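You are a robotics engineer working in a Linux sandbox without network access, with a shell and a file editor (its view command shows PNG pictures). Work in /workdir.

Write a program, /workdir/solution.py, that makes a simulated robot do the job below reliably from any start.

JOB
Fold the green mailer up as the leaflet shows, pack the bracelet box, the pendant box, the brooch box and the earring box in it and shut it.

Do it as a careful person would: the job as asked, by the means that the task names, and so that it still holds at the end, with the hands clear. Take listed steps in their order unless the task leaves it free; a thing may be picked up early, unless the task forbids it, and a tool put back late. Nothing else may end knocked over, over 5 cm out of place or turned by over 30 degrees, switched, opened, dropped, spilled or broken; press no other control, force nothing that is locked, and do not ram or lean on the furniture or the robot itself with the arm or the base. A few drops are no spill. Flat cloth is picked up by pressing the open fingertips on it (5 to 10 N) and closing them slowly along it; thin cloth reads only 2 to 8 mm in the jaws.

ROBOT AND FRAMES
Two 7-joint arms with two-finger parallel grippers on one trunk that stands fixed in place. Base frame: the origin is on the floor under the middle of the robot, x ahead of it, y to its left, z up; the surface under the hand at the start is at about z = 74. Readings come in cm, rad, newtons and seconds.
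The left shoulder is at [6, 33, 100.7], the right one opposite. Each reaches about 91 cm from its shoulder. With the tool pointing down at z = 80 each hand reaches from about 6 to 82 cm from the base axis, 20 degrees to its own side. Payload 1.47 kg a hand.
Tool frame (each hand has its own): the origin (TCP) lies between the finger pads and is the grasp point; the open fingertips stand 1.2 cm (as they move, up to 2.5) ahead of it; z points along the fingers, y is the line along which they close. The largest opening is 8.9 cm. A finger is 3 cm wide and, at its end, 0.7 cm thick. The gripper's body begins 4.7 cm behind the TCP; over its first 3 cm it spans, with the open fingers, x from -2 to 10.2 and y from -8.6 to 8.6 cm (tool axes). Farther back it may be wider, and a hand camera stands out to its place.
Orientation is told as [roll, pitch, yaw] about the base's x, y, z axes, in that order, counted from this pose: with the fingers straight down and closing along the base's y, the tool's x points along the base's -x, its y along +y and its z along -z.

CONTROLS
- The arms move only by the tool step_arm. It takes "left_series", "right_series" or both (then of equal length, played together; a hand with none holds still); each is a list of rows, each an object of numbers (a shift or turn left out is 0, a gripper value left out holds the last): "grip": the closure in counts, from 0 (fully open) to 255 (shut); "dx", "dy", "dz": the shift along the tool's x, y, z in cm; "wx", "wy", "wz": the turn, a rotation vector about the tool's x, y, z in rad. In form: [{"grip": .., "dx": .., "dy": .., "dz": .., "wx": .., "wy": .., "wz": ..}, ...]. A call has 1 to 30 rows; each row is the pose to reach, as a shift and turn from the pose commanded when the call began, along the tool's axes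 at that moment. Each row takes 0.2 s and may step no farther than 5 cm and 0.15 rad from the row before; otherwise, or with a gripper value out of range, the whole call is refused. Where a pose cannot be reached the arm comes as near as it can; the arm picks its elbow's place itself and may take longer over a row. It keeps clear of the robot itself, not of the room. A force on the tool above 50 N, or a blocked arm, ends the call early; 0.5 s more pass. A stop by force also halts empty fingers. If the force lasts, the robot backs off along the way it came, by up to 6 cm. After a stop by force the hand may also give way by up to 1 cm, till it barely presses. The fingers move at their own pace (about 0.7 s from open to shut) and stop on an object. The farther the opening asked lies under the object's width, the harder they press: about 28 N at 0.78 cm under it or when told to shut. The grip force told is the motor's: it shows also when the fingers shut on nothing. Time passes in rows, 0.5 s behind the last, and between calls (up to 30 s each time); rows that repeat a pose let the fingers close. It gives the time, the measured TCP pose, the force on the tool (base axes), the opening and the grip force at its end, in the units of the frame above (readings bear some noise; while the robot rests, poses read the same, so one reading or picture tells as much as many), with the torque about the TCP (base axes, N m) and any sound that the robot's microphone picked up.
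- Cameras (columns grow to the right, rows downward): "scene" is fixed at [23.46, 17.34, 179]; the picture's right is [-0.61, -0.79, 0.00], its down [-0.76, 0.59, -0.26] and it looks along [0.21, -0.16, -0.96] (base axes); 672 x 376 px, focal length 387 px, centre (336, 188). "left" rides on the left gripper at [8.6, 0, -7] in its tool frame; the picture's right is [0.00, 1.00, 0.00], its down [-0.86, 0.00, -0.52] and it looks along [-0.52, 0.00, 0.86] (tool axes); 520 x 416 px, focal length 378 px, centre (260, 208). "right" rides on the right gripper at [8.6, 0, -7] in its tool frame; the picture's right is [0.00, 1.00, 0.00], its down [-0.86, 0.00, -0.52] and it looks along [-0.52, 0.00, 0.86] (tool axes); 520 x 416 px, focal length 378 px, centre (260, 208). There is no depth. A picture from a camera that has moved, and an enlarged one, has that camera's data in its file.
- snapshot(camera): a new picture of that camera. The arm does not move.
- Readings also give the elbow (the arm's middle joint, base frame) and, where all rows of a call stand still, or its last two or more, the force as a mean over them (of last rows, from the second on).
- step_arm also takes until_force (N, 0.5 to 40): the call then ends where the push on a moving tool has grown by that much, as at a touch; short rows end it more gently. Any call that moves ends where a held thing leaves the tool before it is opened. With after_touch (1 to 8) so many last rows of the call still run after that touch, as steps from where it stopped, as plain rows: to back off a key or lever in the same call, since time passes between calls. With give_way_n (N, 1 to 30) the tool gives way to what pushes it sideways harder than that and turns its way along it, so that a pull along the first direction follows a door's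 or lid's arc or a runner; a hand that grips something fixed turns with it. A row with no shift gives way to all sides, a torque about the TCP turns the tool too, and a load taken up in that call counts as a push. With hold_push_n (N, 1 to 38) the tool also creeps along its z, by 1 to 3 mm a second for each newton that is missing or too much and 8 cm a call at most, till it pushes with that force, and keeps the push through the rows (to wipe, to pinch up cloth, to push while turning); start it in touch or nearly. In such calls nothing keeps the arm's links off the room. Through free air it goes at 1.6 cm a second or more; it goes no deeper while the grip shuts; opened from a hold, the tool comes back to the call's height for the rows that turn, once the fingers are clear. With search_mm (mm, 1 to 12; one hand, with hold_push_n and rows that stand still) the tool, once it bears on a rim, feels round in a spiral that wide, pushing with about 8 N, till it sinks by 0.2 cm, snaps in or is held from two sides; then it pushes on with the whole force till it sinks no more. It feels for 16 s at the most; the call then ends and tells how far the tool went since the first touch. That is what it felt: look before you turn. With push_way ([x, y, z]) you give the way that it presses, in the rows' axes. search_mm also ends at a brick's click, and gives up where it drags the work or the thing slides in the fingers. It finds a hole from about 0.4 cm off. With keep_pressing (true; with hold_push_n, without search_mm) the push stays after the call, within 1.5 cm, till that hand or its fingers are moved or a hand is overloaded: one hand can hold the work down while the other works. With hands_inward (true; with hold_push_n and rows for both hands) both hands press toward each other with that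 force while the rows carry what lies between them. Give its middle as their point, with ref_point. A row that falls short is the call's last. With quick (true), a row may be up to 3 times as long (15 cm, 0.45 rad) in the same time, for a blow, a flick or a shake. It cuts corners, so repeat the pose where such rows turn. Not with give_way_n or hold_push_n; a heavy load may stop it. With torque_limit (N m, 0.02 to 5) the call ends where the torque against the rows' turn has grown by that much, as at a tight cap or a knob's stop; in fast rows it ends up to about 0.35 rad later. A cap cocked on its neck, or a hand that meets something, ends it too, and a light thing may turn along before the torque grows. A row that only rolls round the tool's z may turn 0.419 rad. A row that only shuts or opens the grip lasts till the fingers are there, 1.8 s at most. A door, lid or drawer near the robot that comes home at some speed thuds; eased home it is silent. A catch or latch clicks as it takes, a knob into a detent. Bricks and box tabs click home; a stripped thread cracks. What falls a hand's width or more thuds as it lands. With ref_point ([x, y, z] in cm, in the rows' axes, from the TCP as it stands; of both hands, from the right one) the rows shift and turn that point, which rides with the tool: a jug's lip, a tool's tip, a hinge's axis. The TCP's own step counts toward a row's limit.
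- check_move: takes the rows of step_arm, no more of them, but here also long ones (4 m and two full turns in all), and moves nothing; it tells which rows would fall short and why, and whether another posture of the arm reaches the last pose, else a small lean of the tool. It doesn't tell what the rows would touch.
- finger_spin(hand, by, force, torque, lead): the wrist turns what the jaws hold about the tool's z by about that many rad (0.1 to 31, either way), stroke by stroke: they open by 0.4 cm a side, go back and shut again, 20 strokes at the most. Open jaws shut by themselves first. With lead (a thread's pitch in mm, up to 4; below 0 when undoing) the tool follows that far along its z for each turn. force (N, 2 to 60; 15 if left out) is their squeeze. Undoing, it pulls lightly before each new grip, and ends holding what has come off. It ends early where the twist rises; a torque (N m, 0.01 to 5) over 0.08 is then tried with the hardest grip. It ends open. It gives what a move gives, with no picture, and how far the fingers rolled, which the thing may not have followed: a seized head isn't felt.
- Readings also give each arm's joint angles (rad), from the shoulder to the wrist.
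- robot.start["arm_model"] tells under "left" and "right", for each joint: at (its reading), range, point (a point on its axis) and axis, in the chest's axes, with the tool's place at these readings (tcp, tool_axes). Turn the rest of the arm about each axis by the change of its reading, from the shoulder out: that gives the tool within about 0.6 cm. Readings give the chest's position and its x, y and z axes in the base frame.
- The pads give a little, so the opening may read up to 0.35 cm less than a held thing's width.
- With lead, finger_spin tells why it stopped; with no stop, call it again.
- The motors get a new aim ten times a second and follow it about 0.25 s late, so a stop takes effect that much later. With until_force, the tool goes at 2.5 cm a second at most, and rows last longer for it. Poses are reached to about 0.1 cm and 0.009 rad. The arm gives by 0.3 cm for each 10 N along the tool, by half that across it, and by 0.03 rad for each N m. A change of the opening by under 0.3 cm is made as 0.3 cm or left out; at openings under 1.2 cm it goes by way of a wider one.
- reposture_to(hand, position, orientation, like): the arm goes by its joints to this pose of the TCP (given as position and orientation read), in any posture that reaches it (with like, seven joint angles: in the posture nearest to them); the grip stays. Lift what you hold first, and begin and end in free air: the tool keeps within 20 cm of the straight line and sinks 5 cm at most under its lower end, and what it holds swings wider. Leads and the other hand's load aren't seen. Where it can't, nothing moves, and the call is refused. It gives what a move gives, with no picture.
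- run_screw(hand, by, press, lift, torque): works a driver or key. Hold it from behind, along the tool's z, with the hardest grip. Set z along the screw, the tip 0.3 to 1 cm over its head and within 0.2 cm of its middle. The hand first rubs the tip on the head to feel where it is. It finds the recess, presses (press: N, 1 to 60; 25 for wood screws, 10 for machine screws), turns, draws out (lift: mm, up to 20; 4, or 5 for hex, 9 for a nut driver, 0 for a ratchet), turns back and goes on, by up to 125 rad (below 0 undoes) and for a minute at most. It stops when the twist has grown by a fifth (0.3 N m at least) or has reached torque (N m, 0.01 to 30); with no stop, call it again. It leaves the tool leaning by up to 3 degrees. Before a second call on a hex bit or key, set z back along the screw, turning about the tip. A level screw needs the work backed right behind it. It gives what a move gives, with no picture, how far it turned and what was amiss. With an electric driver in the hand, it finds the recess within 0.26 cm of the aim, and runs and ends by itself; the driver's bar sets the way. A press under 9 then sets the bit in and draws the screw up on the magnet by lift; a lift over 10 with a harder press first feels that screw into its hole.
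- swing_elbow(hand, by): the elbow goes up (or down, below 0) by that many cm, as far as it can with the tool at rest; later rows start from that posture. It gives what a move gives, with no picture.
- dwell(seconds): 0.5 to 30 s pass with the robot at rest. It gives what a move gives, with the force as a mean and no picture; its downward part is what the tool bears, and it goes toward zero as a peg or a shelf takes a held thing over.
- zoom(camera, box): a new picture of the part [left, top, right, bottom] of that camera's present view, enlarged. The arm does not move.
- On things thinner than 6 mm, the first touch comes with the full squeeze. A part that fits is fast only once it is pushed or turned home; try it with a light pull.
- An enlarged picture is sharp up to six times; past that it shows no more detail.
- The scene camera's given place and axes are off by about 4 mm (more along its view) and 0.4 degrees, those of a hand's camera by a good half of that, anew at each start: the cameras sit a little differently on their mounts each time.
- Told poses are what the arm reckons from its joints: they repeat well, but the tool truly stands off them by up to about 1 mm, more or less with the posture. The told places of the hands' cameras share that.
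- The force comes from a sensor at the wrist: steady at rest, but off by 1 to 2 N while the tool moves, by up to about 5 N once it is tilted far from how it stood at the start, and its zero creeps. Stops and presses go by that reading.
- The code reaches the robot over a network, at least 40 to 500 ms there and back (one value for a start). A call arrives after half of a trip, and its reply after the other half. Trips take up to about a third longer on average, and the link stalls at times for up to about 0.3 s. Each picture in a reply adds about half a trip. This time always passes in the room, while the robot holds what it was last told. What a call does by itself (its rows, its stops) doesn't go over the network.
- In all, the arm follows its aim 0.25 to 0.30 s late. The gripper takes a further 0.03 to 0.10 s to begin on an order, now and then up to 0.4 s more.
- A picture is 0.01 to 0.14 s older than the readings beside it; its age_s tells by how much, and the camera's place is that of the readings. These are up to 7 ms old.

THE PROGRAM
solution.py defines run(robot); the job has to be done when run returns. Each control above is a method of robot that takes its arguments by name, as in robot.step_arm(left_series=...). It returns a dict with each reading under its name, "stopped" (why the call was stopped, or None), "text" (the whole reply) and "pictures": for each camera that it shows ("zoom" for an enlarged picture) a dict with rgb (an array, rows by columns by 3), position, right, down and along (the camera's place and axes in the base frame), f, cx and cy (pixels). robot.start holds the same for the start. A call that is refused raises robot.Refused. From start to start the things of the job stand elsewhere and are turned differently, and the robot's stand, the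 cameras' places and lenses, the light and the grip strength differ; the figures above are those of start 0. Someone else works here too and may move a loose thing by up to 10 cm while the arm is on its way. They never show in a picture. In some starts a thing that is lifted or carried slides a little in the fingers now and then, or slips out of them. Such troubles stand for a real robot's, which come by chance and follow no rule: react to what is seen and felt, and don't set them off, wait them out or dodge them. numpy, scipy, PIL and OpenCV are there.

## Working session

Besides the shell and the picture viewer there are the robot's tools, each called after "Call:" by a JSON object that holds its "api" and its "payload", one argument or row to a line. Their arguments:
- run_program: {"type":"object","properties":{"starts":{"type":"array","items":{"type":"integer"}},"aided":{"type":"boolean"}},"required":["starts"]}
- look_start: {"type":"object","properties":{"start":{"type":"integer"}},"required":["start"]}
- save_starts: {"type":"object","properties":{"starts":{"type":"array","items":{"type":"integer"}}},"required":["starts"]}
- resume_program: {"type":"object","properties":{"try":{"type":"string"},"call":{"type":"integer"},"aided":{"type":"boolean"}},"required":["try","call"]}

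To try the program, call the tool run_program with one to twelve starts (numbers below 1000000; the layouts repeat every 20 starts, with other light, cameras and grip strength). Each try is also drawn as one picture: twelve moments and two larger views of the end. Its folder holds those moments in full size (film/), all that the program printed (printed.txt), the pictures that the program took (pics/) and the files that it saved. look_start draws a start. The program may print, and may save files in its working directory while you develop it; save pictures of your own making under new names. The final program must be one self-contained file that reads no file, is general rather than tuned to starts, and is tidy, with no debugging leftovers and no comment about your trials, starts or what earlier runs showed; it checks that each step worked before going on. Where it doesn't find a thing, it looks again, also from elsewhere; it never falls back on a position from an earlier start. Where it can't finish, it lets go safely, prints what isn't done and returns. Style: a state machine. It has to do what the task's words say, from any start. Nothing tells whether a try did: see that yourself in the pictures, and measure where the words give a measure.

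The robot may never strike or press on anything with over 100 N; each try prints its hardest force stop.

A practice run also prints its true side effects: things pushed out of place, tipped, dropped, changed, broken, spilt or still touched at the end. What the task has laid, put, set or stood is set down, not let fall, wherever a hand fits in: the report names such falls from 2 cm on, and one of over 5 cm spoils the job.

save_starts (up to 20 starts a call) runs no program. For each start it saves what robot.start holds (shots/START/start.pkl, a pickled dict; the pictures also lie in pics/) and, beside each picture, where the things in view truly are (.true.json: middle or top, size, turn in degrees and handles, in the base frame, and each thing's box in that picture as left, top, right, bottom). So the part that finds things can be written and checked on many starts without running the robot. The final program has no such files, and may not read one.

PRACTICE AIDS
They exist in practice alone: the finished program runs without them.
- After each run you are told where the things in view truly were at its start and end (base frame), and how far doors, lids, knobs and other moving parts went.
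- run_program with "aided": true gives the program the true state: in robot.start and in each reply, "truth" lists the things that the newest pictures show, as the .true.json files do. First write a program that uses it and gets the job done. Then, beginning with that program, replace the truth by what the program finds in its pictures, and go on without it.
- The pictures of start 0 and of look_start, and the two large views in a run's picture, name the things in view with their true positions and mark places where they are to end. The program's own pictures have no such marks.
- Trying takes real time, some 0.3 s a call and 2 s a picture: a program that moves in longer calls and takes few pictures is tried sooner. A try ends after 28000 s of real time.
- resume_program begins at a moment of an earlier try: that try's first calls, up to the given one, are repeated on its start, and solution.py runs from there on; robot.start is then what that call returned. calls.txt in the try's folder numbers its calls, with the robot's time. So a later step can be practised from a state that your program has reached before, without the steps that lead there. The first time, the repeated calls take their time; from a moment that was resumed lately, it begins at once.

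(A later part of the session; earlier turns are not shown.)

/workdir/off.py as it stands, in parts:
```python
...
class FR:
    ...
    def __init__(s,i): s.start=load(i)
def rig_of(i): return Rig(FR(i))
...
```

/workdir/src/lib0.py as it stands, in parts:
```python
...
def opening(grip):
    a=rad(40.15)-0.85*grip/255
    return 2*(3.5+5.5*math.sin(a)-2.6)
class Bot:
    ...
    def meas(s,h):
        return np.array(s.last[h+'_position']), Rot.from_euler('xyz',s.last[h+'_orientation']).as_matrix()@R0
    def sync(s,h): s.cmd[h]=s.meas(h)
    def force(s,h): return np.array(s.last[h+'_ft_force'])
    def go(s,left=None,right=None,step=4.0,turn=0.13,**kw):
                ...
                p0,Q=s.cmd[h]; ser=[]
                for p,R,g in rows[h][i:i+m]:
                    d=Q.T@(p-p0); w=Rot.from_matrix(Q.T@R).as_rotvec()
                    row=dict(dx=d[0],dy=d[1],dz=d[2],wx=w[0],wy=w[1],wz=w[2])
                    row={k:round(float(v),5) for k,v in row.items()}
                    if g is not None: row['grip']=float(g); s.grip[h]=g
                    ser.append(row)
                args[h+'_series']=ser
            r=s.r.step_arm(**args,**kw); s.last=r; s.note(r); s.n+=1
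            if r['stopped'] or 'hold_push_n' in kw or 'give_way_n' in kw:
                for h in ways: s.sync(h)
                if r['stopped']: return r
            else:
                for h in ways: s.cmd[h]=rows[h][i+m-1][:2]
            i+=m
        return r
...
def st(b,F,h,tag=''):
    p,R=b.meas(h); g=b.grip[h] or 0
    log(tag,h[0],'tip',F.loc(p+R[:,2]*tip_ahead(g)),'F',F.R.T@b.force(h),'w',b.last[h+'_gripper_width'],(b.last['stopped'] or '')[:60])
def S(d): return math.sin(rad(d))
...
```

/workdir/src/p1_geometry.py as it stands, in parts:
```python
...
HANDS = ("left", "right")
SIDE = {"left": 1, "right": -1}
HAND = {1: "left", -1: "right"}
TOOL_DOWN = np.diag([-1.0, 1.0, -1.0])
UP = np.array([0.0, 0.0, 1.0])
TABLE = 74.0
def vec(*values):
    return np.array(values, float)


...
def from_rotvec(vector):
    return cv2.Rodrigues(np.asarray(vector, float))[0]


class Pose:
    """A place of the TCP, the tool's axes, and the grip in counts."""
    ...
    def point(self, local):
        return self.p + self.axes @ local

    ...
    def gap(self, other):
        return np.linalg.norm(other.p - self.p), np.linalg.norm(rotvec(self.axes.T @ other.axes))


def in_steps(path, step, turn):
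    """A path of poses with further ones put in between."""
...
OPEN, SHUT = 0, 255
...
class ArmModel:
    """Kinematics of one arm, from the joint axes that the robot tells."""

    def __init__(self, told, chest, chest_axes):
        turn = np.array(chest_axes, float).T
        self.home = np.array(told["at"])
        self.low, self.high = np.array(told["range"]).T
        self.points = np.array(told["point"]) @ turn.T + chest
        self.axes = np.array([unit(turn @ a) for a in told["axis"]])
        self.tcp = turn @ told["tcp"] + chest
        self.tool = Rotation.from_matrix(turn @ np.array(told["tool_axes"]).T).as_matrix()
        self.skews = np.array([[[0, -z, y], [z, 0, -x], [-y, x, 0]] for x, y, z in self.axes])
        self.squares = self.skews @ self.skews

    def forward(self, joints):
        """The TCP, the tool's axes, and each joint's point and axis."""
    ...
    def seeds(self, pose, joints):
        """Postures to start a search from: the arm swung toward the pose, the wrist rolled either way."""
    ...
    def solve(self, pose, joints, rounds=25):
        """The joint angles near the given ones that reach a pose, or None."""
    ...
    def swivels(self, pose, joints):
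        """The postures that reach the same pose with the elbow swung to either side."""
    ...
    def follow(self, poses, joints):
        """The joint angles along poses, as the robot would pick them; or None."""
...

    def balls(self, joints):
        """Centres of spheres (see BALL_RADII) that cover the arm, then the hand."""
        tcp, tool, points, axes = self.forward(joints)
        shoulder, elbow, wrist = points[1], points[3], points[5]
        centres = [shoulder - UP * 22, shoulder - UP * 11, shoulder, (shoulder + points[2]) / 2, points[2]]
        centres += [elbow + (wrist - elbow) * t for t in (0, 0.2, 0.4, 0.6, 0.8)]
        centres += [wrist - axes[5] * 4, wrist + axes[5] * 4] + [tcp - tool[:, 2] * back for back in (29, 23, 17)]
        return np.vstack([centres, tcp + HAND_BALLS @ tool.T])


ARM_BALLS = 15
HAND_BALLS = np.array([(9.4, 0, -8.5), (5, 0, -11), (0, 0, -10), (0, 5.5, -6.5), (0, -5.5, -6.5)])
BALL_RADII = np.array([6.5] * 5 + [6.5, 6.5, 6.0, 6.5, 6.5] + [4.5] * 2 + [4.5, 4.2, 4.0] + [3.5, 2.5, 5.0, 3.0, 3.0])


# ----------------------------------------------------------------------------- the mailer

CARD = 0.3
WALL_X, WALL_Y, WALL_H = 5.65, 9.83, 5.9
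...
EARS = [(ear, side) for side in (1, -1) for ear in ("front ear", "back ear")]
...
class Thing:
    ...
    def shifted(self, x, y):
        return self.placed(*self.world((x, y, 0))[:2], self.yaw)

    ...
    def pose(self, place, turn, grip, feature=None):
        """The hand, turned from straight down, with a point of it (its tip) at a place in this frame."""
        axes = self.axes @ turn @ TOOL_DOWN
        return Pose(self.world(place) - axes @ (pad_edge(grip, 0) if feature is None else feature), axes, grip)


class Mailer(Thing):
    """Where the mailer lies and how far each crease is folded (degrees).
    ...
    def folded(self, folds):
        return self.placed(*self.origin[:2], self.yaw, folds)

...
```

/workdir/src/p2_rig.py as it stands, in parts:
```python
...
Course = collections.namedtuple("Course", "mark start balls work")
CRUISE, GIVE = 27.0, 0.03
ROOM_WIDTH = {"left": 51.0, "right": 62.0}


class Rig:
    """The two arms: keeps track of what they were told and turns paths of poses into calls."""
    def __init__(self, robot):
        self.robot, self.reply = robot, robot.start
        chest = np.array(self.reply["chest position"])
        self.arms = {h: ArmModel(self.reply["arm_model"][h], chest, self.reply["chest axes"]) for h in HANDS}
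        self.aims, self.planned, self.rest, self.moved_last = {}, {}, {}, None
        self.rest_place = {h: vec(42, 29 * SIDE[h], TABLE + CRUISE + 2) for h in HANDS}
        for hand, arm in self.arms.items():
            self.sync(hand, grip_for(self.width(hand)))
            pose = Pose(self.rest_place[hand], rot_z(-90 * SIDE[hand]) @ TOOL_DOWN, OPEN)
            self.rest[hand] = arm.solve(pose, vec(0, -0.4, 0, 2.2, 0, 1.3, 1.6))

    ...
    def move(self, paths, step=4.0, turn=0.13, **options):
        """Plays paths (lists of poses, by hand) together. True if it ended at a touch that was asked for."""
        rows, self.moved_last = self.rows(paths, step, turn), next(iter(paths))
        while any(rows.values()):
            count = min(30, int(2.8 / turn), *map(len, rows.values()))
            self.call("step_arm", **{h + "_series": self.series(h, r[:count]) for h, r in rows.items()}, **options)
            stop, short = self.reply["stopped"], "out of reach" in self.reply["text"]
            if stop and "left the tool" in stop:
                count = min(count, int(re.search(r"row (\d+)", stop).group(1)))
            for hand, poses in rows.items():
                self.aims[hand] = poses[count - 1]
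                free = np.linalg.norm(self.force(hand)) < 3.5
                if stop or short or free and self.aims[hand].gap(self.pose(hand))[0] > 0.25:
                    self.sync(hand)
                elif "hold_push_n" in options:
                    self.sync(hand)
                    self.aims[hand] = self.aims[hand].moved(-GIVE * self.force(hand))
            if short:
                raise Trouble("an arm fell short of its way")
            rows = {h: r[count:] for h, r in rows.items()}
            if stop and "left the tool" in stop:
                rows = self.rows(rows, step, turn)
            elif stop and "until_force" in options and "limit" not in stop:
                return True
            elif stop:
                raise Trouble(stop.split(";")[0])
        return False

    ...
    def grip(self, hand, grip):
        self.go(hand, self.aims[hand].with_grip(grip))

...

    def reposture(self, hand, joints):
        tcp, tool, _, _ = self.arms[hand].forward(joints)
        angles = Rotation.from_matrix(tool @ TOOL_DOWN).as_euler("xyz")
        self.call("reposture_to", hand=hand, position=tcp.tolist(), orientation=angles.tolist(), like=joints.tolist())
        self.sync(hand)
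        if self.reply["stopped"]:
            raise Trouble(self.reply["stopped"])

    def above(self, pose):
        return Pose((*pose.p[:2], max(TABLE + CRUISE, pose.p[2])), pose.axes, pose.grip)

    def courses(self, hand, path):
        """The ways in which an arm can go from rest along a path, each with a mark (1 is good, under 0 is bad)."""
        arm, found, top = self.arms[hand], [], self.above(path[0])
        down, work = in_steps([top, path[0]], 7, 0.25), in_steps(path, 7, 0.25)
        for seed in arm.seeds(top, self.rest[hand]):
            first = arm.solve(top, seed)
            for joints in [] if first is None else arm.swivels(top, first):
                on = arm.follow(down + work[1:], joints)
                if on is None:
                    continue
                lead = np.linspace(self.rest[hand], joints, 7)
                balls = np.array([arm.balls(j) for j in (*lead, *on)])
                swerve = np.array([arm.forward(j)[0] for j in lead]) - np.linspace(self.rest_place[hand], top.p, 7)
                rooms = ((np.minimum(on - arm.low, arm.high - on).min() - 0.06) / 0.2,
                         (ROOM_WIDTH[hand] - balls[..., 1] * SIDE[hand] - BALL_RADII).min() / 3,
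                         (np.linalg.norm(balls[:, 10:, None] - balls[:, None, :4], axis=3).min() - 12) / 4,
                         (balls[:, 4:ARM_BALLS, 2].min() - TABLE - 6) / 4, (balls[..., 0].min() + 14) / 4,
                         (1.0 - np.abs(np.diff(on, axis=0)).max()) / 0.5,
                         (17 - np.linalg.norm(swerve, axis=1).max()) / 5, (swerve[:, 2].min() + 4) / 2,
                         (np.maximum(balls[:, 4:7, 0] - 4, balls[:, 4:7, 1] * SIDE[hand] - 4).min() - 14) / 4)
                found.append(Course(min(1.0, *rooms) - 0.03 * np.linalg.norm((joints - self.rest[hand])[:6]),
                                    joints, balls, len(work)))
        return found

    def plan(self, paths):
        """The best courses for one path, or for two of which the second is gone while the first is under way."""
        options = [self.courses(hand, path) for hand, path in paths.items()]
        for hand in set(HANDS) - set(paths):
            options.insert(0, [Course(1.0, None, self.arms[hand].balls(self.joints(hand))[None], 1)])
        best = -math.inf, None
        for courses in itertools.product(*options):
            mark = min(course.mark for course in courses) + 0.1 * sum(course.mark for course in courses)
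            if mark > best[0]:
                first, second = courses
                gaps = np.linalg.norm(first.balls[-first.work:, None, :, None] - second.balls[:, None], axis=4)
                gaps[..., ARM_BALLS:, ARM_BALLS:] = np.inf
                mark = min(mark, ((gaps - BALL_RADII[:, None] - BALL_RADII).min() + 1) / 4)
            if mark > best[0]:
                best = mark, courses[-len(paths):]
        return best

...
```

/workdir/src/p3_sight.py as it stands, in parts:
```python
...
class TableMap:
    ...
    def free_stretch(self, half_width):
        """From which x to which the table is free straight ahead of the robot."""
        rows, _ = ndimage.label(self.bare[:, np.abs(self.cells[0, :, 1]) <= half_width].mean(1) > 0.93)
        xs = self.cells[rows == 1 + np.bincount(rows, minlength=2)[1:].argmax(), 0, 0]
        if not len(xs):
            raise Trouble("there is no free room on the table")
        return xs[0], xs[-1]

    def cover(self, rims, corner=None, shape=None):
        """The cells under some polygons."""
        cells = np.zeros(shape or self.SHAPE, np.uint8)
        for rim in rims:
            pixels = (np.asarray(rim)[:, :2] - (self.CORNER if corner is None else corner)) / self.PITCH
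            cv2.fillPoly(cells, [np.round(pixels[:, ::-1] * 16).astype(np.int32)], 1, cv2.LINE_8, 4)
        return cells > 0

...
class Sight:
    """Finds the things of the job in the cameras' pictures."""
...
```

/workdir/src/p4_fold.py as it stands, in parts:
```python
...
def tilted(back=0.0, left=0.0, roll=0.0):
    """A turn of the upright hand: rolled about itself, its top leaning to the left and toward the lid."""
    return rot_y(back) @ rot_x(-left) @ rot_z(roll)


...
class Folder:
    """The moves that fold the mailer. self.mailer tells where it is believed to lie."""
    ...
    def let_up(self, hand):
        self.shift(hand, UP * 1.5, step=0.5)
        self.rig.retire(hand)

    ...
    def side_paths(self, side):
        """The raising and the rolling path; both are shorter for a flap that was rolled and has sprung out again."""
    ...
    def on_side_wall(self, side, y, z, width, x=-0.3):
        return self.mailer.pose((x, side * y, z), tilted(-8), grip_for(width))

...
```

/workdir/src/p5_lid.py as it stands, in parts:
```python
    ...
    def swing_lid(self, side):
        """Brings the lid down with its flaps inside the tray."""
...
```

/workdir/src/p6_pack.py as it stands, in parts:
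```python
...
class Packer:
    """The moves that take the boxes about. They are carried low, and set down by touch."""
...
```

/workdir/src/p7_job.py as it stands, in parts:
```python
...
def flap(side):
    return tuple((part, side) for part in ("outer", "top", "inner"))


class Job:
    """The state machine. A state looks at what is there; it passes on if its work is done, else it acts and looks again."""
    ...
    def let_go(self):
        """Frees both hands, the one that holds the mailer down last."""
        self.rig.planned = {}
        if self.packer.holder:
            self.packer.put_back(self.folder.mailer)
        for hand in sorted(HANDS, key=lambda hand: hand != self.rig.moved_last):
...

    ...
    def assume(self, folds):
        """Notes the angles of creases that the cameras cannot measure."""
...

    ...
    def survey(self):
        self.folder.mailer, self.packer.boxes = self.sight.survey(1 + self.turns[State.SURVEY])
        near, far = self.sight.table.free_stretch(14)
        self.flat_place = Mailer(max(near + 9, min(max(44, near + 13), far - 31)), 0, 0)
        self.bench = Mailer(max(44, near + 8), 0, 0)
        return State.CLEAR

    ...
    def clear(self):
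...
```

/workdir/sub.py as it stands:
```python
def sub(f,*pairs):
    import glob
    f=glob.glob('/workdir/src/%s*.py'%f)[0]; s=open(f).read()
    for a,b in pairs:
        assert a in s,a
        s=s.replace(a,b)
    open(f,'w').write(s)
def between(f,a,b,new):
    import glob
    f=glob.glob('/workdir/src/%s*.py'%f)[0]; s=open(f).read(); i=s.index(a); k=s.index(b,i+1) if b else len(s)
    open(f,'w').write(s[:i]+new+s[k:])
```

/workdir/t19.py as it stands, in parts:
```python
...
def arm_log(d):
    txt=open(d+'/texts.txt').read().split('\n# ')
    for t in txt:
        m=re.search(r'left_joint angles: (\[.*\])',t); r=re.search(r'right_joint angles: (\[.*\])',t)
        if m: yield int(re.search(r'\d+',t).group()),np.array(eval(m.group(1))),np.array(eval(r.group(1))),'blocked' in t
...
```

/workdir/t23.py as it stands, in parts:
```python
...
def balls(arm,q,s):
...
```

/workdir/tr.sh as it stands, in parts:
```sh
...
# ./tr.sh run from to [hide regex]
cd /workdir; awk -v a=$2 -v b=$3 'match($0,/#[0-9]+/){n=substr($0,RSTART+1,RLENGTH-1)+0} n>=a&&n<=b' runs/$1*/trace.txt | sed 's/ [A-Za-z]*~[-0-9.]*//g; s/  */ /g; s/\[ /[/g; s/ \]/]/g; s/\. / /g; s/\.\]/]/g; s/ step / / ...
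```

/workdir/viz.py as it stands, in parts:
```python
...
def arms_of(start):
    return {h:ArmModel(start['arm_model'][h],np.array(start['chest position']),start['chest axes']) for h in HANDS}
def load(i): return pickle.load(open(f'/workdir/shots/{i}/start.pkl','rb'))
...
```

View /workdir/v/a.png

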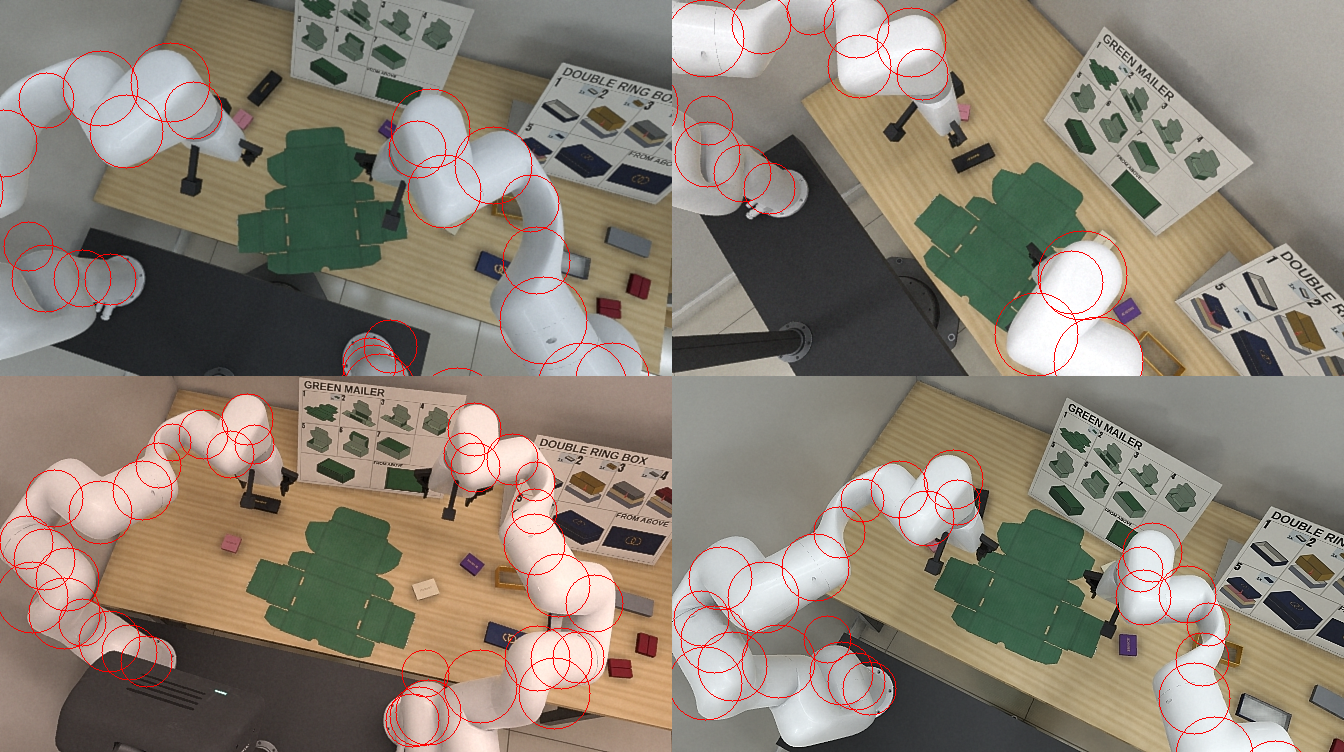

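```bash
cd /workdir && cat > ed.py <<'E'
from sub import *
between('p1','    def balls(self, joints):','\n\n# ----------------------------------------------------------------------------- the mailer','''    def balls(self, joints):
        """Centres of spheres (see BALL_RADII) that cover the arm from its foot on, then the hand."""
        tcp, tool, points, axes = self.forward(joints)
        _, shoulder, upper, elbow, _, wrist, _ = points
        _, shoulder_out, _, elbow_out, back, wrist_out, _ = axes * self.side
        return np.vstack([
            shoulder - UP * 22, shoulder - UP * 11, shoulder, shoulder - shoulder_out * 7.5, (shoulder + upper) / 2 - shoulder_out * 3,
            upper, elbow - elbow_out * 2, elbow + elbow_out * 3.5, elbow + elbow_out * 8, wrist + back * 29 + elbow_out * 6.5,
            wrist + back * 26, wrist + back * 18, wrist + back * 12 + wrist_out * 3, wrist + back * 6 + wrist_out * 6,
            wrist - wrist_out * 2.5, wrist + wrist_out * 4.5, tcp - tool[:, 2] * 25, tcp - tool[:, 2] * 17,
            tcp + HAND_BALLS @ tool.T])


HAND_BALLS = np.array([(9.4, 0, -8.5), (5, 0, -11), (0, 0, -10), (0, 5.5, -6.5), (0, -5.5, -6.5)])
BALL_RADII = vec(6.5, 6.5, 6.5, 5, 6.5, 5.5, 5, 5, 4.3, 4.5, 5, 5, 4, 3.5, 4.5, 4.8, 5, 4.2, 3.5, 2.5, 5, 3, 3)
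AT_SHOULDER, AT_ELBOW, FROM_WRIST, ARM_BALLS = slice(0, 5), slice(5, 10), slice(14, None), 18
''')
sub('p1',('''    def __init__(self, told, chest, chest_axes):
        turn = np.array(chest_axes, float).T
        self.home = np.array(told["at"])''','''    def __init__(self, side, told, chest, chest_axes):
        turn = np.array(chest_axes, float).T
        self.side, self.home = side, np.array(told["at"])'''))
sub('p2',('ArmModel(self.reply','ArmModel(SIDE[h], self.reply'))
E
python3 ed.py; sed -i "s/ArmModel(start\[/ArmModel(SIDE[h],start[/" viz.py
cat > t21.py <<'E'
exec(open('off.py').read())
import re,sys
WALL={0:64,1:69,2:49,3:49,4:54,5:54,6:59,7:54,8:74,9:64,10:59,11:69,12:59,13:54,14:49,15:59,16:54,17:49,18:54,19:59}
arm=rig_of(0).arms['left']
free={}
for f in sorted(glob.glob('runs/%s*/texts.txt'%(sys.argv[1] if len(sys.argv)>1 else ''))):
    s=int(f.split('start')[1].split('/')[0])%20
    for t in open(f).read().split('\n# '):
        m=re.search(r'left_joint angles: (\[.*\])',t)
        if not m: continue
        y=arm.balls(np.array(eval(m.group(1))))[:,1]+BALL_RADII-WALL[s]
        l=re.search(r'the (\w+) ([\w ]+) leant on something, up to (\d+)',t)
        if l: print(f[5:17],t[:8].replace('\n',' '),l.group(3),y.argmax(),y.max().round(1))
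        else: free.setdefault(s,[]).append((round(float(y.max()),1),int(y.argmax())))
print({s:sorted(set(v))[-3:] for s,v in free.items() if max(v)[0]>-4})
E
python3 t21.py
python3 - <<'E'
exec(open('/workdir/off.py').read())
WALL={0:64,1:69,2:49,3:49,4:54,5:54,6:59,7:54,8:74,9:64,10:59,11:69,12:59,13:54,14:49,15:59,16:54,17:49,18:54,19:59}
for f in sorted(glob.glob('runs/*/states.pkl')):
    S=pickle.load(open(f,'rb')); s=S[max(S)]
    if 'bare' not in s or 0 not in S: continue
    b=np.unpackbits(s['bare'])[:170*250].reshape(170,250)>0
    n=b.sum(0)/2; ys=-65+0.5*np.arange(250)
    if n.max(): print(f[5:17],WALL[int(f.split('start')[1].split('/')[0])%20],[ys[n>k].max() for k in (3,10,20,30)],[ys[n>k].min() for k in (10,)])
E
```

```text
040_start13/ time_s:  34 8 -10.8
061_start37/ time_s:  18 8 -2.1
075_start2/t 11 repos 34 8 0.6
075_start2/t 13 repos 30 8 -4.0
075_start2/t 149 step 25 8 0.3
075_start2/t 150 step 61 8 0.3
075_start2/t 151 step 39 8 0.2
075_start2/t 152 step 17 8 0.1
075_start2/t 172 step 21 8 0.4
075_start2/t 173 step 17 8 0.2
075_start2/t 174 step 18 16 0.1
075_start3/t 11 repos 44 8 0.7
075_start3/t 13 repos 45 8 -4.3
075_start3/t 81 step_ 43 5 3.1
075_start3/t 82 repos 33 8 -4.2
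075_start3/t 160 step 9 8 0.2
075_start3/t 161 step 46 8 0.3
075_start3/t 162 step 34 8 0.1
075_start3/t 182 step 17 8 0.2
075_start3/t 183 step 50 8 0.3
075_start3/t 184 step 41 8 0.1
{13: [(-3.2, 8), (-3.1, 8), (1.0, 8)], 4: [(-3.2, 8), (-3.1, 8), (-3.0, 8)], 2: [(-1.3, 5), (-0.5, 8), (0.1, 16)], 3: [(0.2, 16), (0.3, 16), (0.4, 16)], 5: [(-3.3, 5), (-3.3, 8), (-3.1, 8)], 7: [(-3.4, 8), (-3.1, 8), (-2.8, 8)]}
```

```bash
cd /workdir && python3 - <<'E'
exec(open('/workdir/off.py').read())
WALL={0:64,1:69,2:49,3:49,4:54,5:54,6:59,7:54,8:74,9:64,10:59,11:69,12:59,13:54,14:49,15:59,16:54,17:49,18:54,19:59}
ims=[]
for f in sorted(glob.glob('runs/*/states.pkl')):
    S=pickle.load(open(f,'rb')); s=S[max(S)]
    if min(S)>10: continue
    b=np.unpackbits(s.get('bare',s['free']))[:170*250].reshape(170,250)>0
    n=b.sum(0)/2; ys=-65+0.5*np.arange(250)
    if n.max(): print(f[5:17],'bare' in s,WALL[int(f.split('start')[1].split('/')[0])%20],*[ys[n>k].max() for k in (3,10,20,30)],ys[n>10].min())
    if f.startswith('runs/075'): ims.append((b*100+155*(np.unpackbits(s['free'])[:170*250].reshape(170,250)>0)).astype(np.uint8)[::-1,::-1])
cv2.imwrite('v/a.png',np.vstack([np.hstack([np.pad(i,3,constant_values=60) for i in ims[k:k+4]]) for k in (0,4)]))
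E
```

```text
062_start13/ False 54 59.0 59.0 59.0 56.0 -65.0
066_start0/s False 64 59.5 59.5 59.5 59.5 -65.0
066_start4/s False 54 53.5 53.5 53.5 53.5 -65.0
066_start6/s False 59 59.0 58.5 58.5 58.5 -57.5
066_start9/s False 64 59.5 59.5 59.5 59.0 -56.5
075_start0/s True 64 59.0 59.0 59.0 59.0 -64.5
075_start1/s True 69 59.0 59.0 59.0 59.0 -58.0
075_start2/s True 49 48.5 48.5 48.5 48.5 -64.5
075_start3/s True 49 49.0 49.0 49.0 48.5 -56.5
075_start4/s True 54 53.5 53.5 53.5 53.5 -64.5
075_start5/s True 54 54.0 54.0 53.5 53.5 -61.0
075_start7/s True 54 54.0 54.0 53.5 53.5 -60.0
075_start8/s True 74 59.0 59.0 59.0 59.0 -59.0
```

View /workdir/v/a.png

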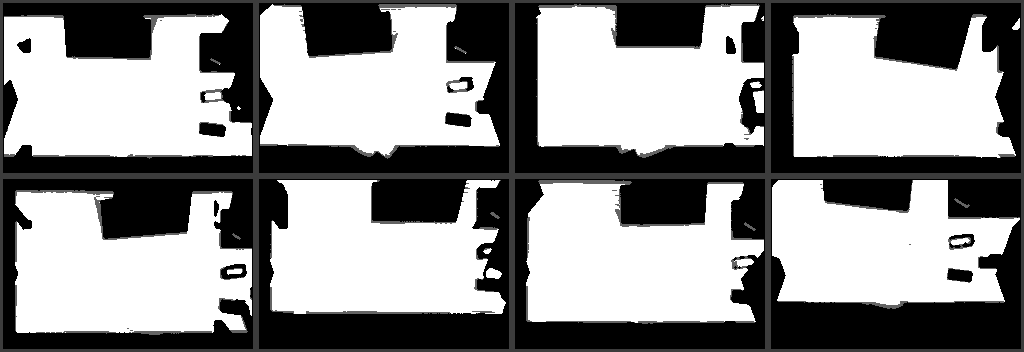

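```bash
cd /workdir && cat > ed.py <<'E'
from sub import *
sub('p1',('''        _, shoulder_out, _, elbow_out, back''','''        _, shoulder_out, down, elbow_out, back'''),
('''            upper, elbow - elbow_out * 2''','''            upper + down * 4, elbow - elbow_out * 2'''))
sub('p2',('''ROOM_WIDTH = {"left": 51.0, "right": 62.0}
''','''OWN_WIDTH = {"left": 48.5, "right": 62.0}
'''),
('''        self.rest_place = {''','''        self.room_width = dict(OWN_WIDTH)
        self.rest_place = {'''))
between('p2','    def courses(self','    def plan(self','''    def rooms(self, hand, balls):
        """Marks for how clear an arm keeps of the side wall, of its own shoulder, of the table and of the trunk."""
        out, elbow = (balls[..., 1] * SIDE[hand] + BALL_RADII).max(), balls[:, AT_ELBOW]
        return (self.room_width[hand] - 0.8 - out, 0.8 + (OWN_WIDTH[hand] - 1.6 - out) / 12,
                (np.linalg.norm(balls[:, FROM_WRIST, None] - balls[:, None, AT_SHOULDER], axis=3).min() - 11) / 4,
                (balls[:, AT_ELBOW.start:ARM_BALLS, 2].min() - TABLE - 6) / 4, (balls[..., 0].min() + 14) / 4,
                (np.maximum(elbow[..., 0], elbow[..., 1] * SIDE[hand]).min() - 17) / 4)

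    def courses(self, hand, path):
        """The ways in which an arm can go from rest along a path, each with a mark (1 is good, under 0 is bad)."""
        arm, found, top = self.arms[hand], [], self.above(path[0])
        down, work = in_steps([top, path[0]], 7, 0.25), in_steps(path, 7, 0.25)
        for seed in arm.seeds(top, self.rest[hand]):
            first = arm.solve(top, seed)
            for joints in [] if first is None else arm.swivels(top, first):
                on = arm.follow(down + work[1:], joints)
                if on is None:
                    continue
                lead = np.linspace(self.rest[hand], joints, 7)
                balls = np.array([arm.balls(j) for j in (*lead, *on)])
                swerve = np.array([arm.forward(j)[0] for j in lead]) - np.linspace(self.rest_place[hand], top.p, 7)
                mark = min(1.0, *self.rooms(hand, balls), (np.minimum(on - arm.low, arm.high - on).min() - 0.06) / 0.2,
                           (1.0 - np.abs(np.diff(on, axis=0)).max()) / 0.5,
                           (17 - np.linalg.norm(swerve, axis=1).max()) / 5, (swerve[:, 2].min() + 4) / 2)
                found.append(Course(mark - 0.03 * np.linalg.norm((joints - self.rest[hand])[:6]), joints, balls, len(work)))
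        return found

''')
sub('p3',('''    def cover(self, rims''','''    def left_edge(self):
        """How far the table reaches to the left, where a wall stands."""
        return self.cells[0, self.bare.sum(0) * self.PITCH > 30, 1].max(initial=0.0)

    def cover(self, rims'''))
sub('p7',('''        near, far = self.sight.table.free_stretch(14)
''','''        near, far = self.sight.table.free_stretch(14)
        self.rig.room_width["left"] = max(OWN_WIDTH["left"], self.sight.table.left_edge())
'''))
E
python3 ed.py
python3 - <<'E'
exec(open('/workdir/off.py').read())
r=rig_of(0)
for h in HANDS:
    print(r.arms[h].forward(r.rest[h])[3].round(2)*SIDE[h], r.rest[h]); print((r.arms[h].balls(r.rest[h])[:,1]*SIDE[h]+BALL_RADII).round(1))
E
cat > sim.py <<'E'
# kinematic stand-in for the robot: checks planning and clearances offline
exec(open('/workdir/off.py').read())
import sys,time
WALL={0:64,1:69,2:49,3:49,4:54,5:54,6:59,7:54,8:74,9:64,10:59,11:69,12:59,13:54,14:49,15:59,16:54,17:49,18:54,19:59}
class Fake:
    class Refused(Exception): pass
    def __init__(s,i):
        s.start=load(i); s.arms=arms_of(s.start); s.q={h:np.array(s.start[h+'_joint angles']) for h in HANDS}; s.g={h:0 for h in HANDS}; s.wall=WALL[i]
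        s.aim={h:Pose(*s.arms[h].forward(s.q[h])[:2],0) for h in HANDS}; s.reset(); s.n=0; s.start={**s.start,**s.reply('')}; s.tall=None
    def reset(s): s.out=(-99,); s.gap=(99,); s.lim=(9,); s.leaf=(99,)
    def where(s):
        f=sys._getframe(); n=[]
        while f: n.append(f.f_code.co_name); f=f.f_back
        return [k for k in n if k not in ('where','watch','step_arm','reposture_to','call','move','go','shift','push','grip','reposture')][0]
    def watch(s):
        B={h:s.arms[h].balls(s.q[h]) for h in HANDS}; y=B['left'][:,1]+BALL_RADII
        if y.max()>s.out[0]: s.out=(round(float(y.max()),1),int(y.argmax()),s.where())
        g=np.linalg.norm(B['left'][:,None]-B['right'],axis=2)-BALL_RADII[:,None]-BALL_RADII; g[ARM_BALLS:,ARM_BALLS:]=99
        if g.min()<s.gap[0]: s.gap=(round(float(g.min()),1),s.where())
        for h in HANDS:
            a=s.arms[h]; l=np.minimum(s.q[h]-a.low,a.high-s.q[h])
            if l.min()<s.lim[0]: s.lim=(round(float(l.min()),2),h[0],int(l.argmin())+1,s.where())
    def reply(s,text):
        r={'stopped':None,'text':text+' click','time_s':0}
        for h in HANDS:
            p,R,_,_=s.arms[h].forward(s.q[h]); r.update({h+'_position':p,h+'_orientation':Rotation.from_matrix(R@TOOL_DOWN).as_euler('xyz'),h+'_ft_force':[0,0,0],h+'_gripper_width':opening(s.g[h]),h+'_joint angles':s.q[h]})
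        return r
    def step_arm(s,**a):
        text=''; start=dict(s.aim); s.n+=1
        for k in range(max(len(a.get(h+'_series',[])) for h in HANDS)):
            for h in HANDS:
                if h+'_series' in a:
                    r=a[h+'_series'][k]; o=start[h]; s.g[h]=r['grip']
                    s.aim[h]=Pose(o.point(vec(r['dx'],r['dy'],r['dz'])),o.axes@from_rotvec((r['wx'],r['wy'],r['wz'])),0)
                    q=s.arms[h].solve(s.aim[h],s.q[h])
                    if q is None: text='out of reach'; print('   SHORT',h,s.where())
                    else: s.q[h]=q
            s.watch()
            if text: break
        if text: s.aim={h:Pose(*s.arms[h].forward(s.q[h])[:2],0) for h in HANDS}
        return s.reply(text)
    def reposture_to(s,hand,position,orientation,like):
        s.n+=1
        for q in np.linspace(s.q[hand],like,12): s.q[hand]=q; s.watch()
        s.aim[hand]=Pose(*s.arms[hand].forward(q)[:2],0); return s.reply('')
Folder.pinch=lambda s,hand,*a: s.rig.grip(hand,SHUT)
Packer.check_hold=lambda *a: None
Packer.slide_in_hand=lambda *a: np.zeros(3)
Sight.views=lambda *a: []
Sight.confirm=lambda *a: None
MARKS=[]
_choose=Rig.choose
def choose(rig,options,paths_of):
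    marks=[]; plan=rig.plan
    def p(paths): r=plan(paths); marks.append(round(float(r[0]),1)); return r
    rig.plan=p
    try: return _choose(rig,options,paths_of)
    finally:
        del rig.plan
        if marks: MARKS.append(marks)
Rig.choose=choose
def step(j,name,f,*a,show=True):
    r=j.robot; r.reset(); MARKS.clear(); t=time.time(); res=None
    try: res=f(*a)
    except Trouble as e: print('   !!',name,e); j.let_go(); res='fail'
    bad=r.out[0]>r.wall-0.7 or r.gap[0]<-1
    if show or bad: print('%s %-12s'%('**' if bad else '  ',name),'out',*r.out,*(['gap',*r.gap] if r.gap[0]<2 else []),*(['lim',*r.lim] if r.lim[0]<.12 else []),'marks',*[('%s@%d'%(max(m),np.argmax(m))) for m in MARKS],'%.0fs'%(time.time()-t))
    return res
def folding(j,bench):
    f=j.folder; f.mailer=bench.folded({'back':30,'front':35})
    step(j,'back',f.raise_back_wall,150); j.assume({'back':88}); step(j,'front',f.raise_front_wall,150); j.assume({'front':84})
def rest_of(j,bench):
    f=j.folder; f.mailer=bench.folded({'back':88,'front':84})
    for s in (1,-1): step(j,'ears%d'%s,f.fold_ears,s)
    j.assume(dict.fromkeys(EARS,75.)); step(j,'loosen',f.loosen_flap,-1); j.assume({('outer',-1):35})
    step(j,'left',f.fold_side,1,bench.shifted(0,-12)); j.assume(dict.fromkeys(flap(1),90.))
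    step(j,'right',f.fold_side,-1,bench); j.assume(dict.fromkeys(flap(-1),90.)); j.assume({'front':90,'back':90})
    step(j,'tuck',f.break_tuck,-1)
    for s in (-1,1): step(j,'wing%d'%s,f.fold_wing,s)
    step(j,'lid',lambda: (f.swing_lid(1),f.let_up('left')))
E
cat > t24.py <<'E'
exec(open('/workdir/sim.py').read())
j=Job(Fake(2)); step(j,'letgo',j.let_go)
for o in Sight.OUTLOOKS: step(j,'look',j.sight.views_from,o)
for y in (0,-4):
    print('bench y',y)
    b=Mailer(44,y,0); folding(j,b); rest_of(j,b)
E
python3 t24.py
```

```text
[[ 0.    0.   -1.  ]
 [ 0.04  1.    0.  ]
 [ 0.39 -0.02 -0.92]
 [ 0.09  1.    0.02]
 [-0.96  0.08  0.28]
 [ 0.09  1.   -0.  ]
 [-0.    0.    1.  ]] [ 0.04 -0.4   0.06  2.25  0.02  1.29  1.66]
[39.5 39.5 39.5 30.5 36.7 38.9 35.9 41.4 45.2 43.1 36.9 36.2 37.7 39.6 31.7 38.9 34.  33.2 41.9 36.5 34.  32.  32. ]
[[-0.   -0.   -1.  ]
 [ 0.04 -1.   -0.  ]
 [ 0.38  0.01 -0.92]
 [ 0.09 -1.    0.02]
 [-0.96 -0.08  0.28]
 [ 0.09 -1.    0.  ]
 [-0.   -0.    1.  ]] [ 0.04 -0.4   0.06  2.25  0.02  1.29  1.66]
[39.5 39.5 39.5 30.5 36.7 38.9 36.  41.4 45.2 43.1 36.9 36.2 37.7 39.7 31.7 39.  34.  33.2 41.9 36.5 34.  32.  32. ]
   letgo        out 45.8 8 retire marks 0s
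   look         out 45.2 8 views_from marks 0s
   look         out 45.4 8 views_from marks 0s
   look         out 47.3 8 views_from lim 0.06 l 7 views_from marks 0s
   look         out 46.5 22 views_from marks 0s
   look         out 45.2 8 views_from marks 0s
bench y 0
   back         out 45.2 8 come marks 1.1@4 1s
   front        out 45.2 8 come gap 1.7 retire marks 1.1@2 1s
   ears1        out 45.9 8 retire marks 1.0@0 1s
   ears-1       out 45.2 8 come marks 1.1@0 1s
   loosen       out 45.2 8 come lim 0.09 r 7 raise_flap marks 0.4@0 1s
** left         out 55.7 8 retire lim 0.06 l 7 come marks 1.2@0 -0.3@0 1s
   right        out 45.2 8 come lim 0.06 r 7 come marks 1.1@0 0.1@0 1s
   tuck         out 45.2 8 come marks 1.1@0 0s
   wing-1       out 45.2 8 come marks 1.1@0 0s
   wing1        out 48.1 16 fold_wing marks 1.0@0 0s
   lid          out 45.2 8 come marks 1.1@0 0s
bench y -4
   back         out 45.2 8 come marks 1.1@4 1s
   front        out 45.2 8 come gap 1.5 retire marks 1.1@2 1s
   ears1        out 46.2 8 fold_ears marks 1.0@0 1s
   ears-1       out 45.2 8 come marks 1.1@0 1s
   loosen       out 45.2 8 come marks 1.0@0 1s
   SHORT left fold_side
   !! left an arm fell short of its way
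** left         out 54.5 8 retire lim 0.06 l 7 come marks 1.1@0 0.1@0 1s
   right        out 45.2 8 come lim 0.06 r 7 come marks 1.1@0 0.1@0 1s
   tuck         out 45.2 8 come marks 1.1@0 0s
   wing-1       out 45.2 8 come marks 1.1@0 0s
   wing1        out 45.8 8 retire marks 1.1@0 0s
   lid          out 45.2 8 come marks 1.1@0 0s
```

```bash
cd /workdir && cat > t25.py <<'E'
exec(open('/workdir/sim.py').read())
j=Job(Fake(2)); j.let_go(); f=j.folder; rig=j.rig
for side,ys in ((1,(-8,-12,-16,-20)),(-1,(-4,0,4,8))):
  for x in (44,50):
    for y in ys:
        h=HAND[side]; f.mailer=Mailer(x,y,0).folded({'back':88,'front':84}); a,b=f.side_paths(side); path=a[::3]+b[::4]+[f.on_side_wall(side,9.5,1,0)]
        C=sorted(rig.courses(h,path),key=lambda c:-c.mark)[:3]; arm=rig.arms[h]
        o=[]
        for c in C:
            on=arm.follow(in_steps([rig.above(path[0])]+path,7,.25),c.start)
            o.append('%.1f j7 %.2f..%.2f(%.2f) out %.0f elb %.0f'%(c.mark,on[:,6].min(),on[:,6].max(),on[0,6],(c.balls[...,1]*side+BALL_RADII).max(),c.balls[-1,6,1]*side))
        print(side,x,y,'hold %.1f'%max([c.mark for c in rig.courses(HAND[-side],[Mailer(x,0,0).pose((-.3,-side*10,2),tilted(-8),255),f.on_side_wall(-side,10,2,0)])],default=-9),*o,sep=' | ')
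E
python3 t25.py
```

```text
1 | 44 | -8 | hold 1.0 | -1.8 j7 -2.99..-1.77(-2.99) out 49 elb 30 | -1.8 j7 -2.99..-1.77(-2.99) out 49 elb 30 | -1.8 j7 -2.99..-1.77(-2.99) out 49 elb 30
1 | 44 | -12 | hold 1.0 | -0.3 j7 -2.99..-1.62(-2.88) out 47 elb 32 | -0.4 j7 -2.99..-1.62(-2.82) out 48 elb 32 | -0.7 j7 -2.99..-1.62(-2.92) out 46 elb 32
1 | 44 | -16 | hold 1.0 | -0.0 j7 -2.99..-2.04(-2.87) out 45 elb 19 | -0.0 j7 -2.99..-2.04(-2.84) out 46 elb 19 | -0.0 j7 -2.99..-2.04(-2.90) out 45 elb 19
1 | 44 | -20 | hold 0.9 | 0.3 j7 -2.84..-1.95(-2.84) out 45 elb 18 | 0.0 j7 -2.83..-2.01(-2.81) out 45 elb 17 | -0.3 j7 -2.97..-2.07(-2.79) out 45 elb 16
1 | 50 | -8 | hold 1.0 | -2.1 j7 -2.99..-1.84(-2.99) out 50 elb 31 | -2.1 j7 -2.99..-1.84(-2.99) out 50 elb 31 | -2.1 j7 -2.99..-1.84(-2.99) out 50 elb 31
1 | 50 | -12 | hold 1.0 | 0.1 j7 -2.96..-2.10(-2.96) out 47 elb 22 | -0.0 j7 -2.99..-2.13(-2.97) out 46 elb 21 | -0.0 j7 -2.99..-2.13(-2.97) out 46 elb 21
1 | 50 | -16 | hold 1.0 | 0.7 j7 -2.86..-2.11(-2.84) out 45 elb 19 | 0.4 j7 -2.79..-2.06(-2.79) out 46 elb 20 | -0.0 j7 -2.99..-2.16(-2.88) out 45 elb 18
1 | 50 | -20 | hold 1.0 | 0.9 j7 -2.71..-2.07(-2.70) out 45 elb 17 | 0.5 j7 -2.88..-2.14(-2.75) out 45 elb 16 | -0.0 j7 -2.99..-2.22(-2.79) out 45 elb 14
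-1 | 44 | -4 | hold 0.9 | -0.0 j7 -2.99..-2.19(-2.99) out 58 elb 31 | -0.0 j7 -2.99..-2.19(-2.99) out 58 elb 31 | -0.0 j7 -2.99..-2.19(-2.99) out 58 elb 31
-1 | 44 | 0 | hold 0.9 | -0.0 j7 -2.99..-2.06(-2.99) out 55 elb 30 | -0.0 j7 -2.99..-2.06(-2.99) out 55 elb 30 | -0.0 j7 -2.99..-2.06(-2.99) out 55 elb 30
-1 | 44 | 4 | hold 0.9 | -0.0 j7 -2.99..-1.91(-2.99) out 52 elb 30 | -0.0 j7 -2.99..-1.91(-2.99) out 52 elb 30 | -0.0 j7 -2.99..-1.91(-2.99) out 52 elb 30
-1 | 44 | 8 | hold 0.9 | -0.0 j7 -2.99..-1.77(-2.99) out 49 elb 31 | -0.0 j7 -2.99..-1.77(-2.99) out 49 elb 31 | -0.0 j7 -2.99..-1.77(-2.99) out 49 elb 31
-1 | 50 | -4 | hold 0.9 | -0.1 j7 -2.99..-2.26(-2.99) out 58 elb 31 | -0.1 j7 -2.99..-2.26(-2.99) out 58 elb 31 | -0.1 j7 -2.99..-2.26(-2.99) out 58 elb 31
-1 | 50 | 0 | hold 0.9 | -0.1 j7 -2.99..-2.11(-2.99) out 55 elb 31 | -0.1 j7 -2.99..-2.11(-2.99) out 55 elb 31 | -0.1 j7 -2.99..-2.11(-2.99) out 55 elb 31
-1 | 50 | 4 | hold 0.9 | -0.1 j7 -2.99..-1.98(-2.99) out 52 elb 31 | -0.1 j7 -2.99..-1.98(-2.99) out 52 elb 31 | -0.1 j7 -2.99..-1.98(-2.99) out 52 elb 31
-1 | 50 | 8 | hold 0.9 | -0.0 j7 -2.31..-1.84(-2.31) out 60 elb 32 | -0.0 j7 -2.99..-1.84(-2.99) out 50 elb 32 | -0.0 j7 -2.99..-1.84(-2.99) out 50 elb 32
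```

```bash
cd /workdir
for s in 0 1 4 5 7 8; do echo "== $s"; awk '/^LEFT_WALL/{c++} c==1' runs/075_start$s/trace.txt | sed 's/ [A-Za-z]*~[-0-9.]*//g; s/  */ /g; s/\[ /[/g; s/ \]/]/g; s/\. / /g; s/ step / /' | sed -E 's/ (li|tu|Lw|Rw|Ro|Rt|Ri|Lfe|Lbe)=[-0-9.]*//g' > /tmp/x; grep -m1 seen /tmp/x | cut -c1-100; grep -B1 -A3 -m1 'hold_=20' /tmp/x | cut -c1-170; done
```

```text
== 0
 seen [44.1 0.1 -0.1] L0.96 err [-0.1 0.1 -0.1] ba 78 fr 78(77) Lo -1(1) Lt 0(-0) Li 2(0) Ro 40(40)
 #232 l 20 [-0.56 5.95 9.3] F [-0.3 0.9 0.8] w8.89 | [0.2 -0.1 0.2] 0 fr=76.7 ba=77.9 Lo=88.1 Lt=3.3 Li=2.3 Rfe=91.9 Rbe=91.7
 #233 r 20 [0.26 -9.36 0.52] F [-4.7 -3.5 18.7] w0.36 hold_=20 | [0.1 -0.1 0.1] 0 fr=89.4 ba=89.4 Lo=88.8 Lt=3.2 Li=2.3 Rfe=92.7 Rbe=92.6
 #234 l 21 [-0.26 7.79 5.56] F [-0.9 3.5 4.7] w4.16 | [0.2 -0.1 0.1] 0 fr=90.0 ba=90.0 Lo=90.4 Lt=87.6 Li=7.9 Rfe=92.7 Rbe=92.6
 #235 l 7 [-0.27 8.48 1.25] F [0 0.4 5.7] w2.83 | [0.2 -0.1 0.1] 0 fr=90.0 ba=90.0 Lo=90.3 Lt=99.1 Li=59.2 Rfe=92.7 Rbe=92.6
 #236 r 1 [0.17 -9.41 0.5] F [1.3 -1 1.2] w0.36 | [0.1 -0.2 0.1] 0 fr=90.0 ba=90.0 Lo=90.3 Lt=99.1 Li=59.3 Rfe=92.7 Rbe=92.7
== 1
 seen [44.2 0 -0.2] L0.95 err [0 0 -0.2] ba 78 fr 82(81) Lo -1(1) Lt 1(0) Li 2(0) Ro 41(42)
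 #233 l 20 [-0.67 5.88 9.32] F [-0.1 1.9 -0.5] w8.88 | [-0.2 -0.1 0.2] 1 fr=79.6 ba=76.7 Lo=88.4 Lt=3.7 Li=2.4 Rfe=91.8 Rbe=91.6
 #234 r 20 [0.23 -9.39 0.54] F [-4.2 -2.9 18.5] w0.32 hold_=20 | [-0.2 -0.1 0.2] 1 fr=92.3 ba=88.9 Lo=88.3 Lt=3.3 Li=2.4 Rfe=91.6 Rbe=91.5
 #235 l 21 [-0.26 8.08 5.7] F [-3.3 10.2 9.1] w4.24 | [-0.1 -0.2 0.1] 0 fr=91.7 ba=88.9 Lo=84.5 Lt=72.6 Li=30.8 Rfe=92.5 Rbe=92.3
 #236 l 7 [-0.47 8.12 2.74] F [-1 -1.1 0.5] w3.44 | [-0.1 -0.2 0.1] 0 fr=91.1 ba=88.9 Lo=89.8 Lt=93.3 Li=52.2 Rfe=92.7 Rbe=92.6
 STOP #236 stopped in row 4 (left hand): the held thing left the tool; the commanded pose is now the 
== 4
 seen [44.2 -0.1 -0.1] L0.95 err [0 -0.1 -0.1] ba 79(78) fr 80(79) Lo -2(1) Lt 3(-0) Li 1(-0) Ro 40(
 #247 l 20 [-0.64 5.9 9.23] F [-0.9 1.8 -0.6] w8.89 | [0 -0.1 0.2] 0 fr=79.0 ba=77.9 Lo=87.8 Lt=3.4 Li=2.2 Rfe=91.6 Rbe=91.4
 #248 r 20 [0.37 -9.39 0.46] F [-5.7 -3.2 18.9] w0.31 hold_=20 | [0 0 0.2] 0 fr=91.7 ba=90.6 Lo=88.1 Lt=3.1 Li=2.2 Rfe=91.9 Rbe=91.7
 #249 l 21 [-0.18 7.89 5.69] F [-0.9 5.1 7.1] w4.33 | [0.1 -0.1 0.1] 0 fr=91.7 ba=90.6 Lo=88.0 Lt=78.3 Li=19.7 Rfe=91.8 Rbe=91.7
 #250 l 7 [-0.27 8.4 1.22] F [-0.2 1 6.6] w2.89 | [0.1 -0.1 0.1] 0 fr=91.1 ba=90.6 Lo=90.4 Lt=98.7 Li=59.6 Rfe=91.9 Rbe=91.7
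 #251 r 1 [0.24 -9.47 0.46] F [1.4 0.6 -0.1] w0.31 | [0 -0.1 0.1] 0 fr=91.1 ba=90.6 Lo=90.4 Lt=98.8 Li=59.6 Rfe=91.9 Rbe=91.8
== 5
 seen [42.8 0.3 -1.3] L0.95 err [0 0 -0.3] ba 80(80) fr 79(78) Lo -3(1) Lt 2(0) Li 4(0) Ro 39(40)
 #218 l 20 [-0.52 6.01 9.27] F [0.2 1.4 0.3] w8.88 | [-0.2 0 0.2] 1 fr=78.5 ba=79.6 Lo=87.9 Lt=3.8 Li=2.9 Rfe=91.6 Rbe=91.2
 #219 r 20 [0.48 -9.31 0.48] F [-5.2 -2.2 18.9] w0.31 hold_=20 | [-0.1 0 0.2] 1 fr=91.1 ba=91.7 Lo=88.0 Lt=3.5 Li=2.7 Rfe=92.3 Rbe=91.9
 #220 l 21 [-0.15 7.94 5.6] F [-0.2 4.1 4.8] w4.27 | [0 -0.1 0.1] 1 fr=91.1 ba=91.1 Lo=87.4 Lt=80.0 Li=19.7 Rfe=92.4 Rbe=92.0
 #221 l 7 [-0.21 8.51 1.17] F [1.2 -0.7 4.] w2.76 | [0 -0.1 0.1] 1 fr=91.1 ba=91.1 Lo=89.1 Lt=97.7 Li=62.7 Rfe=92.5 Rbe=92.1
 #222 r 1 [0.39 -9.39 0.48] F [1.8 -0.3 2.] w0.31 | [-0.1 -0.1 0.2] 1 fr=91.1 ba=91.1 Lo=89.1 Lt=97.7 Li=62.7 Rfe=92.4 Rbe=92.1
== 7
 seen [41.9 0.1 -1.2] L0.95 err [-0.1 -0 -0.2] ba 82(81) fr 80(79) Lo -2(1) Lt 1(-0) Li 1(-0) Ro 40(
 #249 l 20 [-0.58 5.93 9.24] F [-0.4 0.9 1.] w8.89 | [0 -0.2 0.2] 0 fr=79.0 ba=81.4 Lo=87.0 Lt=3.5 Li=2.3 Rfe=91.3 Rbe=91.1
 #250 r 20 [0.33 -9.45 0.45] F [-5.5 -3.3 18.6] w0.30 hold_=20 | [0.1 -0.1 0.2] 0 fr=92.3 ba=92.3 Lo=87.1 Lt=3.1 Li=2.3 Rfe=91.5 Rbe=91.3
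 #251 l 21 [-0.22 8.16 6.17] F [-4.1 12.7 20.] w4.52 | [0.3 -0.8 0.1] 1 fr=92.3 ba=92.3 Lo=50.7 Lt=112.2 Rfe=96.9 Rbe=96.5
 #252 l 7 [-0.06 8.47 5.73] F [-1.5 4 5.3] w3.61 | [0.4 -0.8 0.2] 0 fr=92.3 ba=91.7 Lo=47.6 Lt=111.4 Rfe=93.4 Rbe=92.9
 STOP #252 stopped in row 4 (left hand): the force on the tool passed its limit at 60 N (the readings
== 8
 seen [44.1 0 0.6] L0.95 err [0 0 0.6] ba 81 fr 80(79) Lo -0(1) Lt -2(0) Li 4(0) Ro 40(42)
 #244 l 20 [-0.64 5.9 9.24] F [-0.4 0.6 1.2] w8.89 | [-0.2 -0.1 0.2] 0 fr=78.5 ba=79.6 Lo=88.5 Lt=3.5 Li=2.4 Rfe=91.5 Rbe=91.3
 #245 r 20 [0.18 -9.41 0.49] F [-6.5 -2.6 19.5] w0.32 hold_=20 | [-0.2 -0.1 0.2] 0 fr=91.1 ba=91.7 Lo=88.9 Lt=3.1 Li=2.2 Rfe=92.0 Rbe=91.8
 #246 l 21 [-0.23 7.88 5.53] F [-0.3 3.8 4.8] w4.36 | [0 -0.3 0.1] 0 fr=91.1 ba=91.1 Lo=86.7 Lt=82.1 Li=18.9 Rfe=92.4 Rbe=92.1
 #247 l 7 [-0.41 8.1 2.92] F [-0.5 -1.9 2.] w3.35 | [0 -0.3 0.1] 0 fr=91.1 ba=91.1 Lo=89.8 Lt=98.6 Li=44.3 Rfe=92.4 Rbe=92.2
 STOP #247 stopped in row 4 (left hand): the held thing left the tool; the commanded pose is now the 
```

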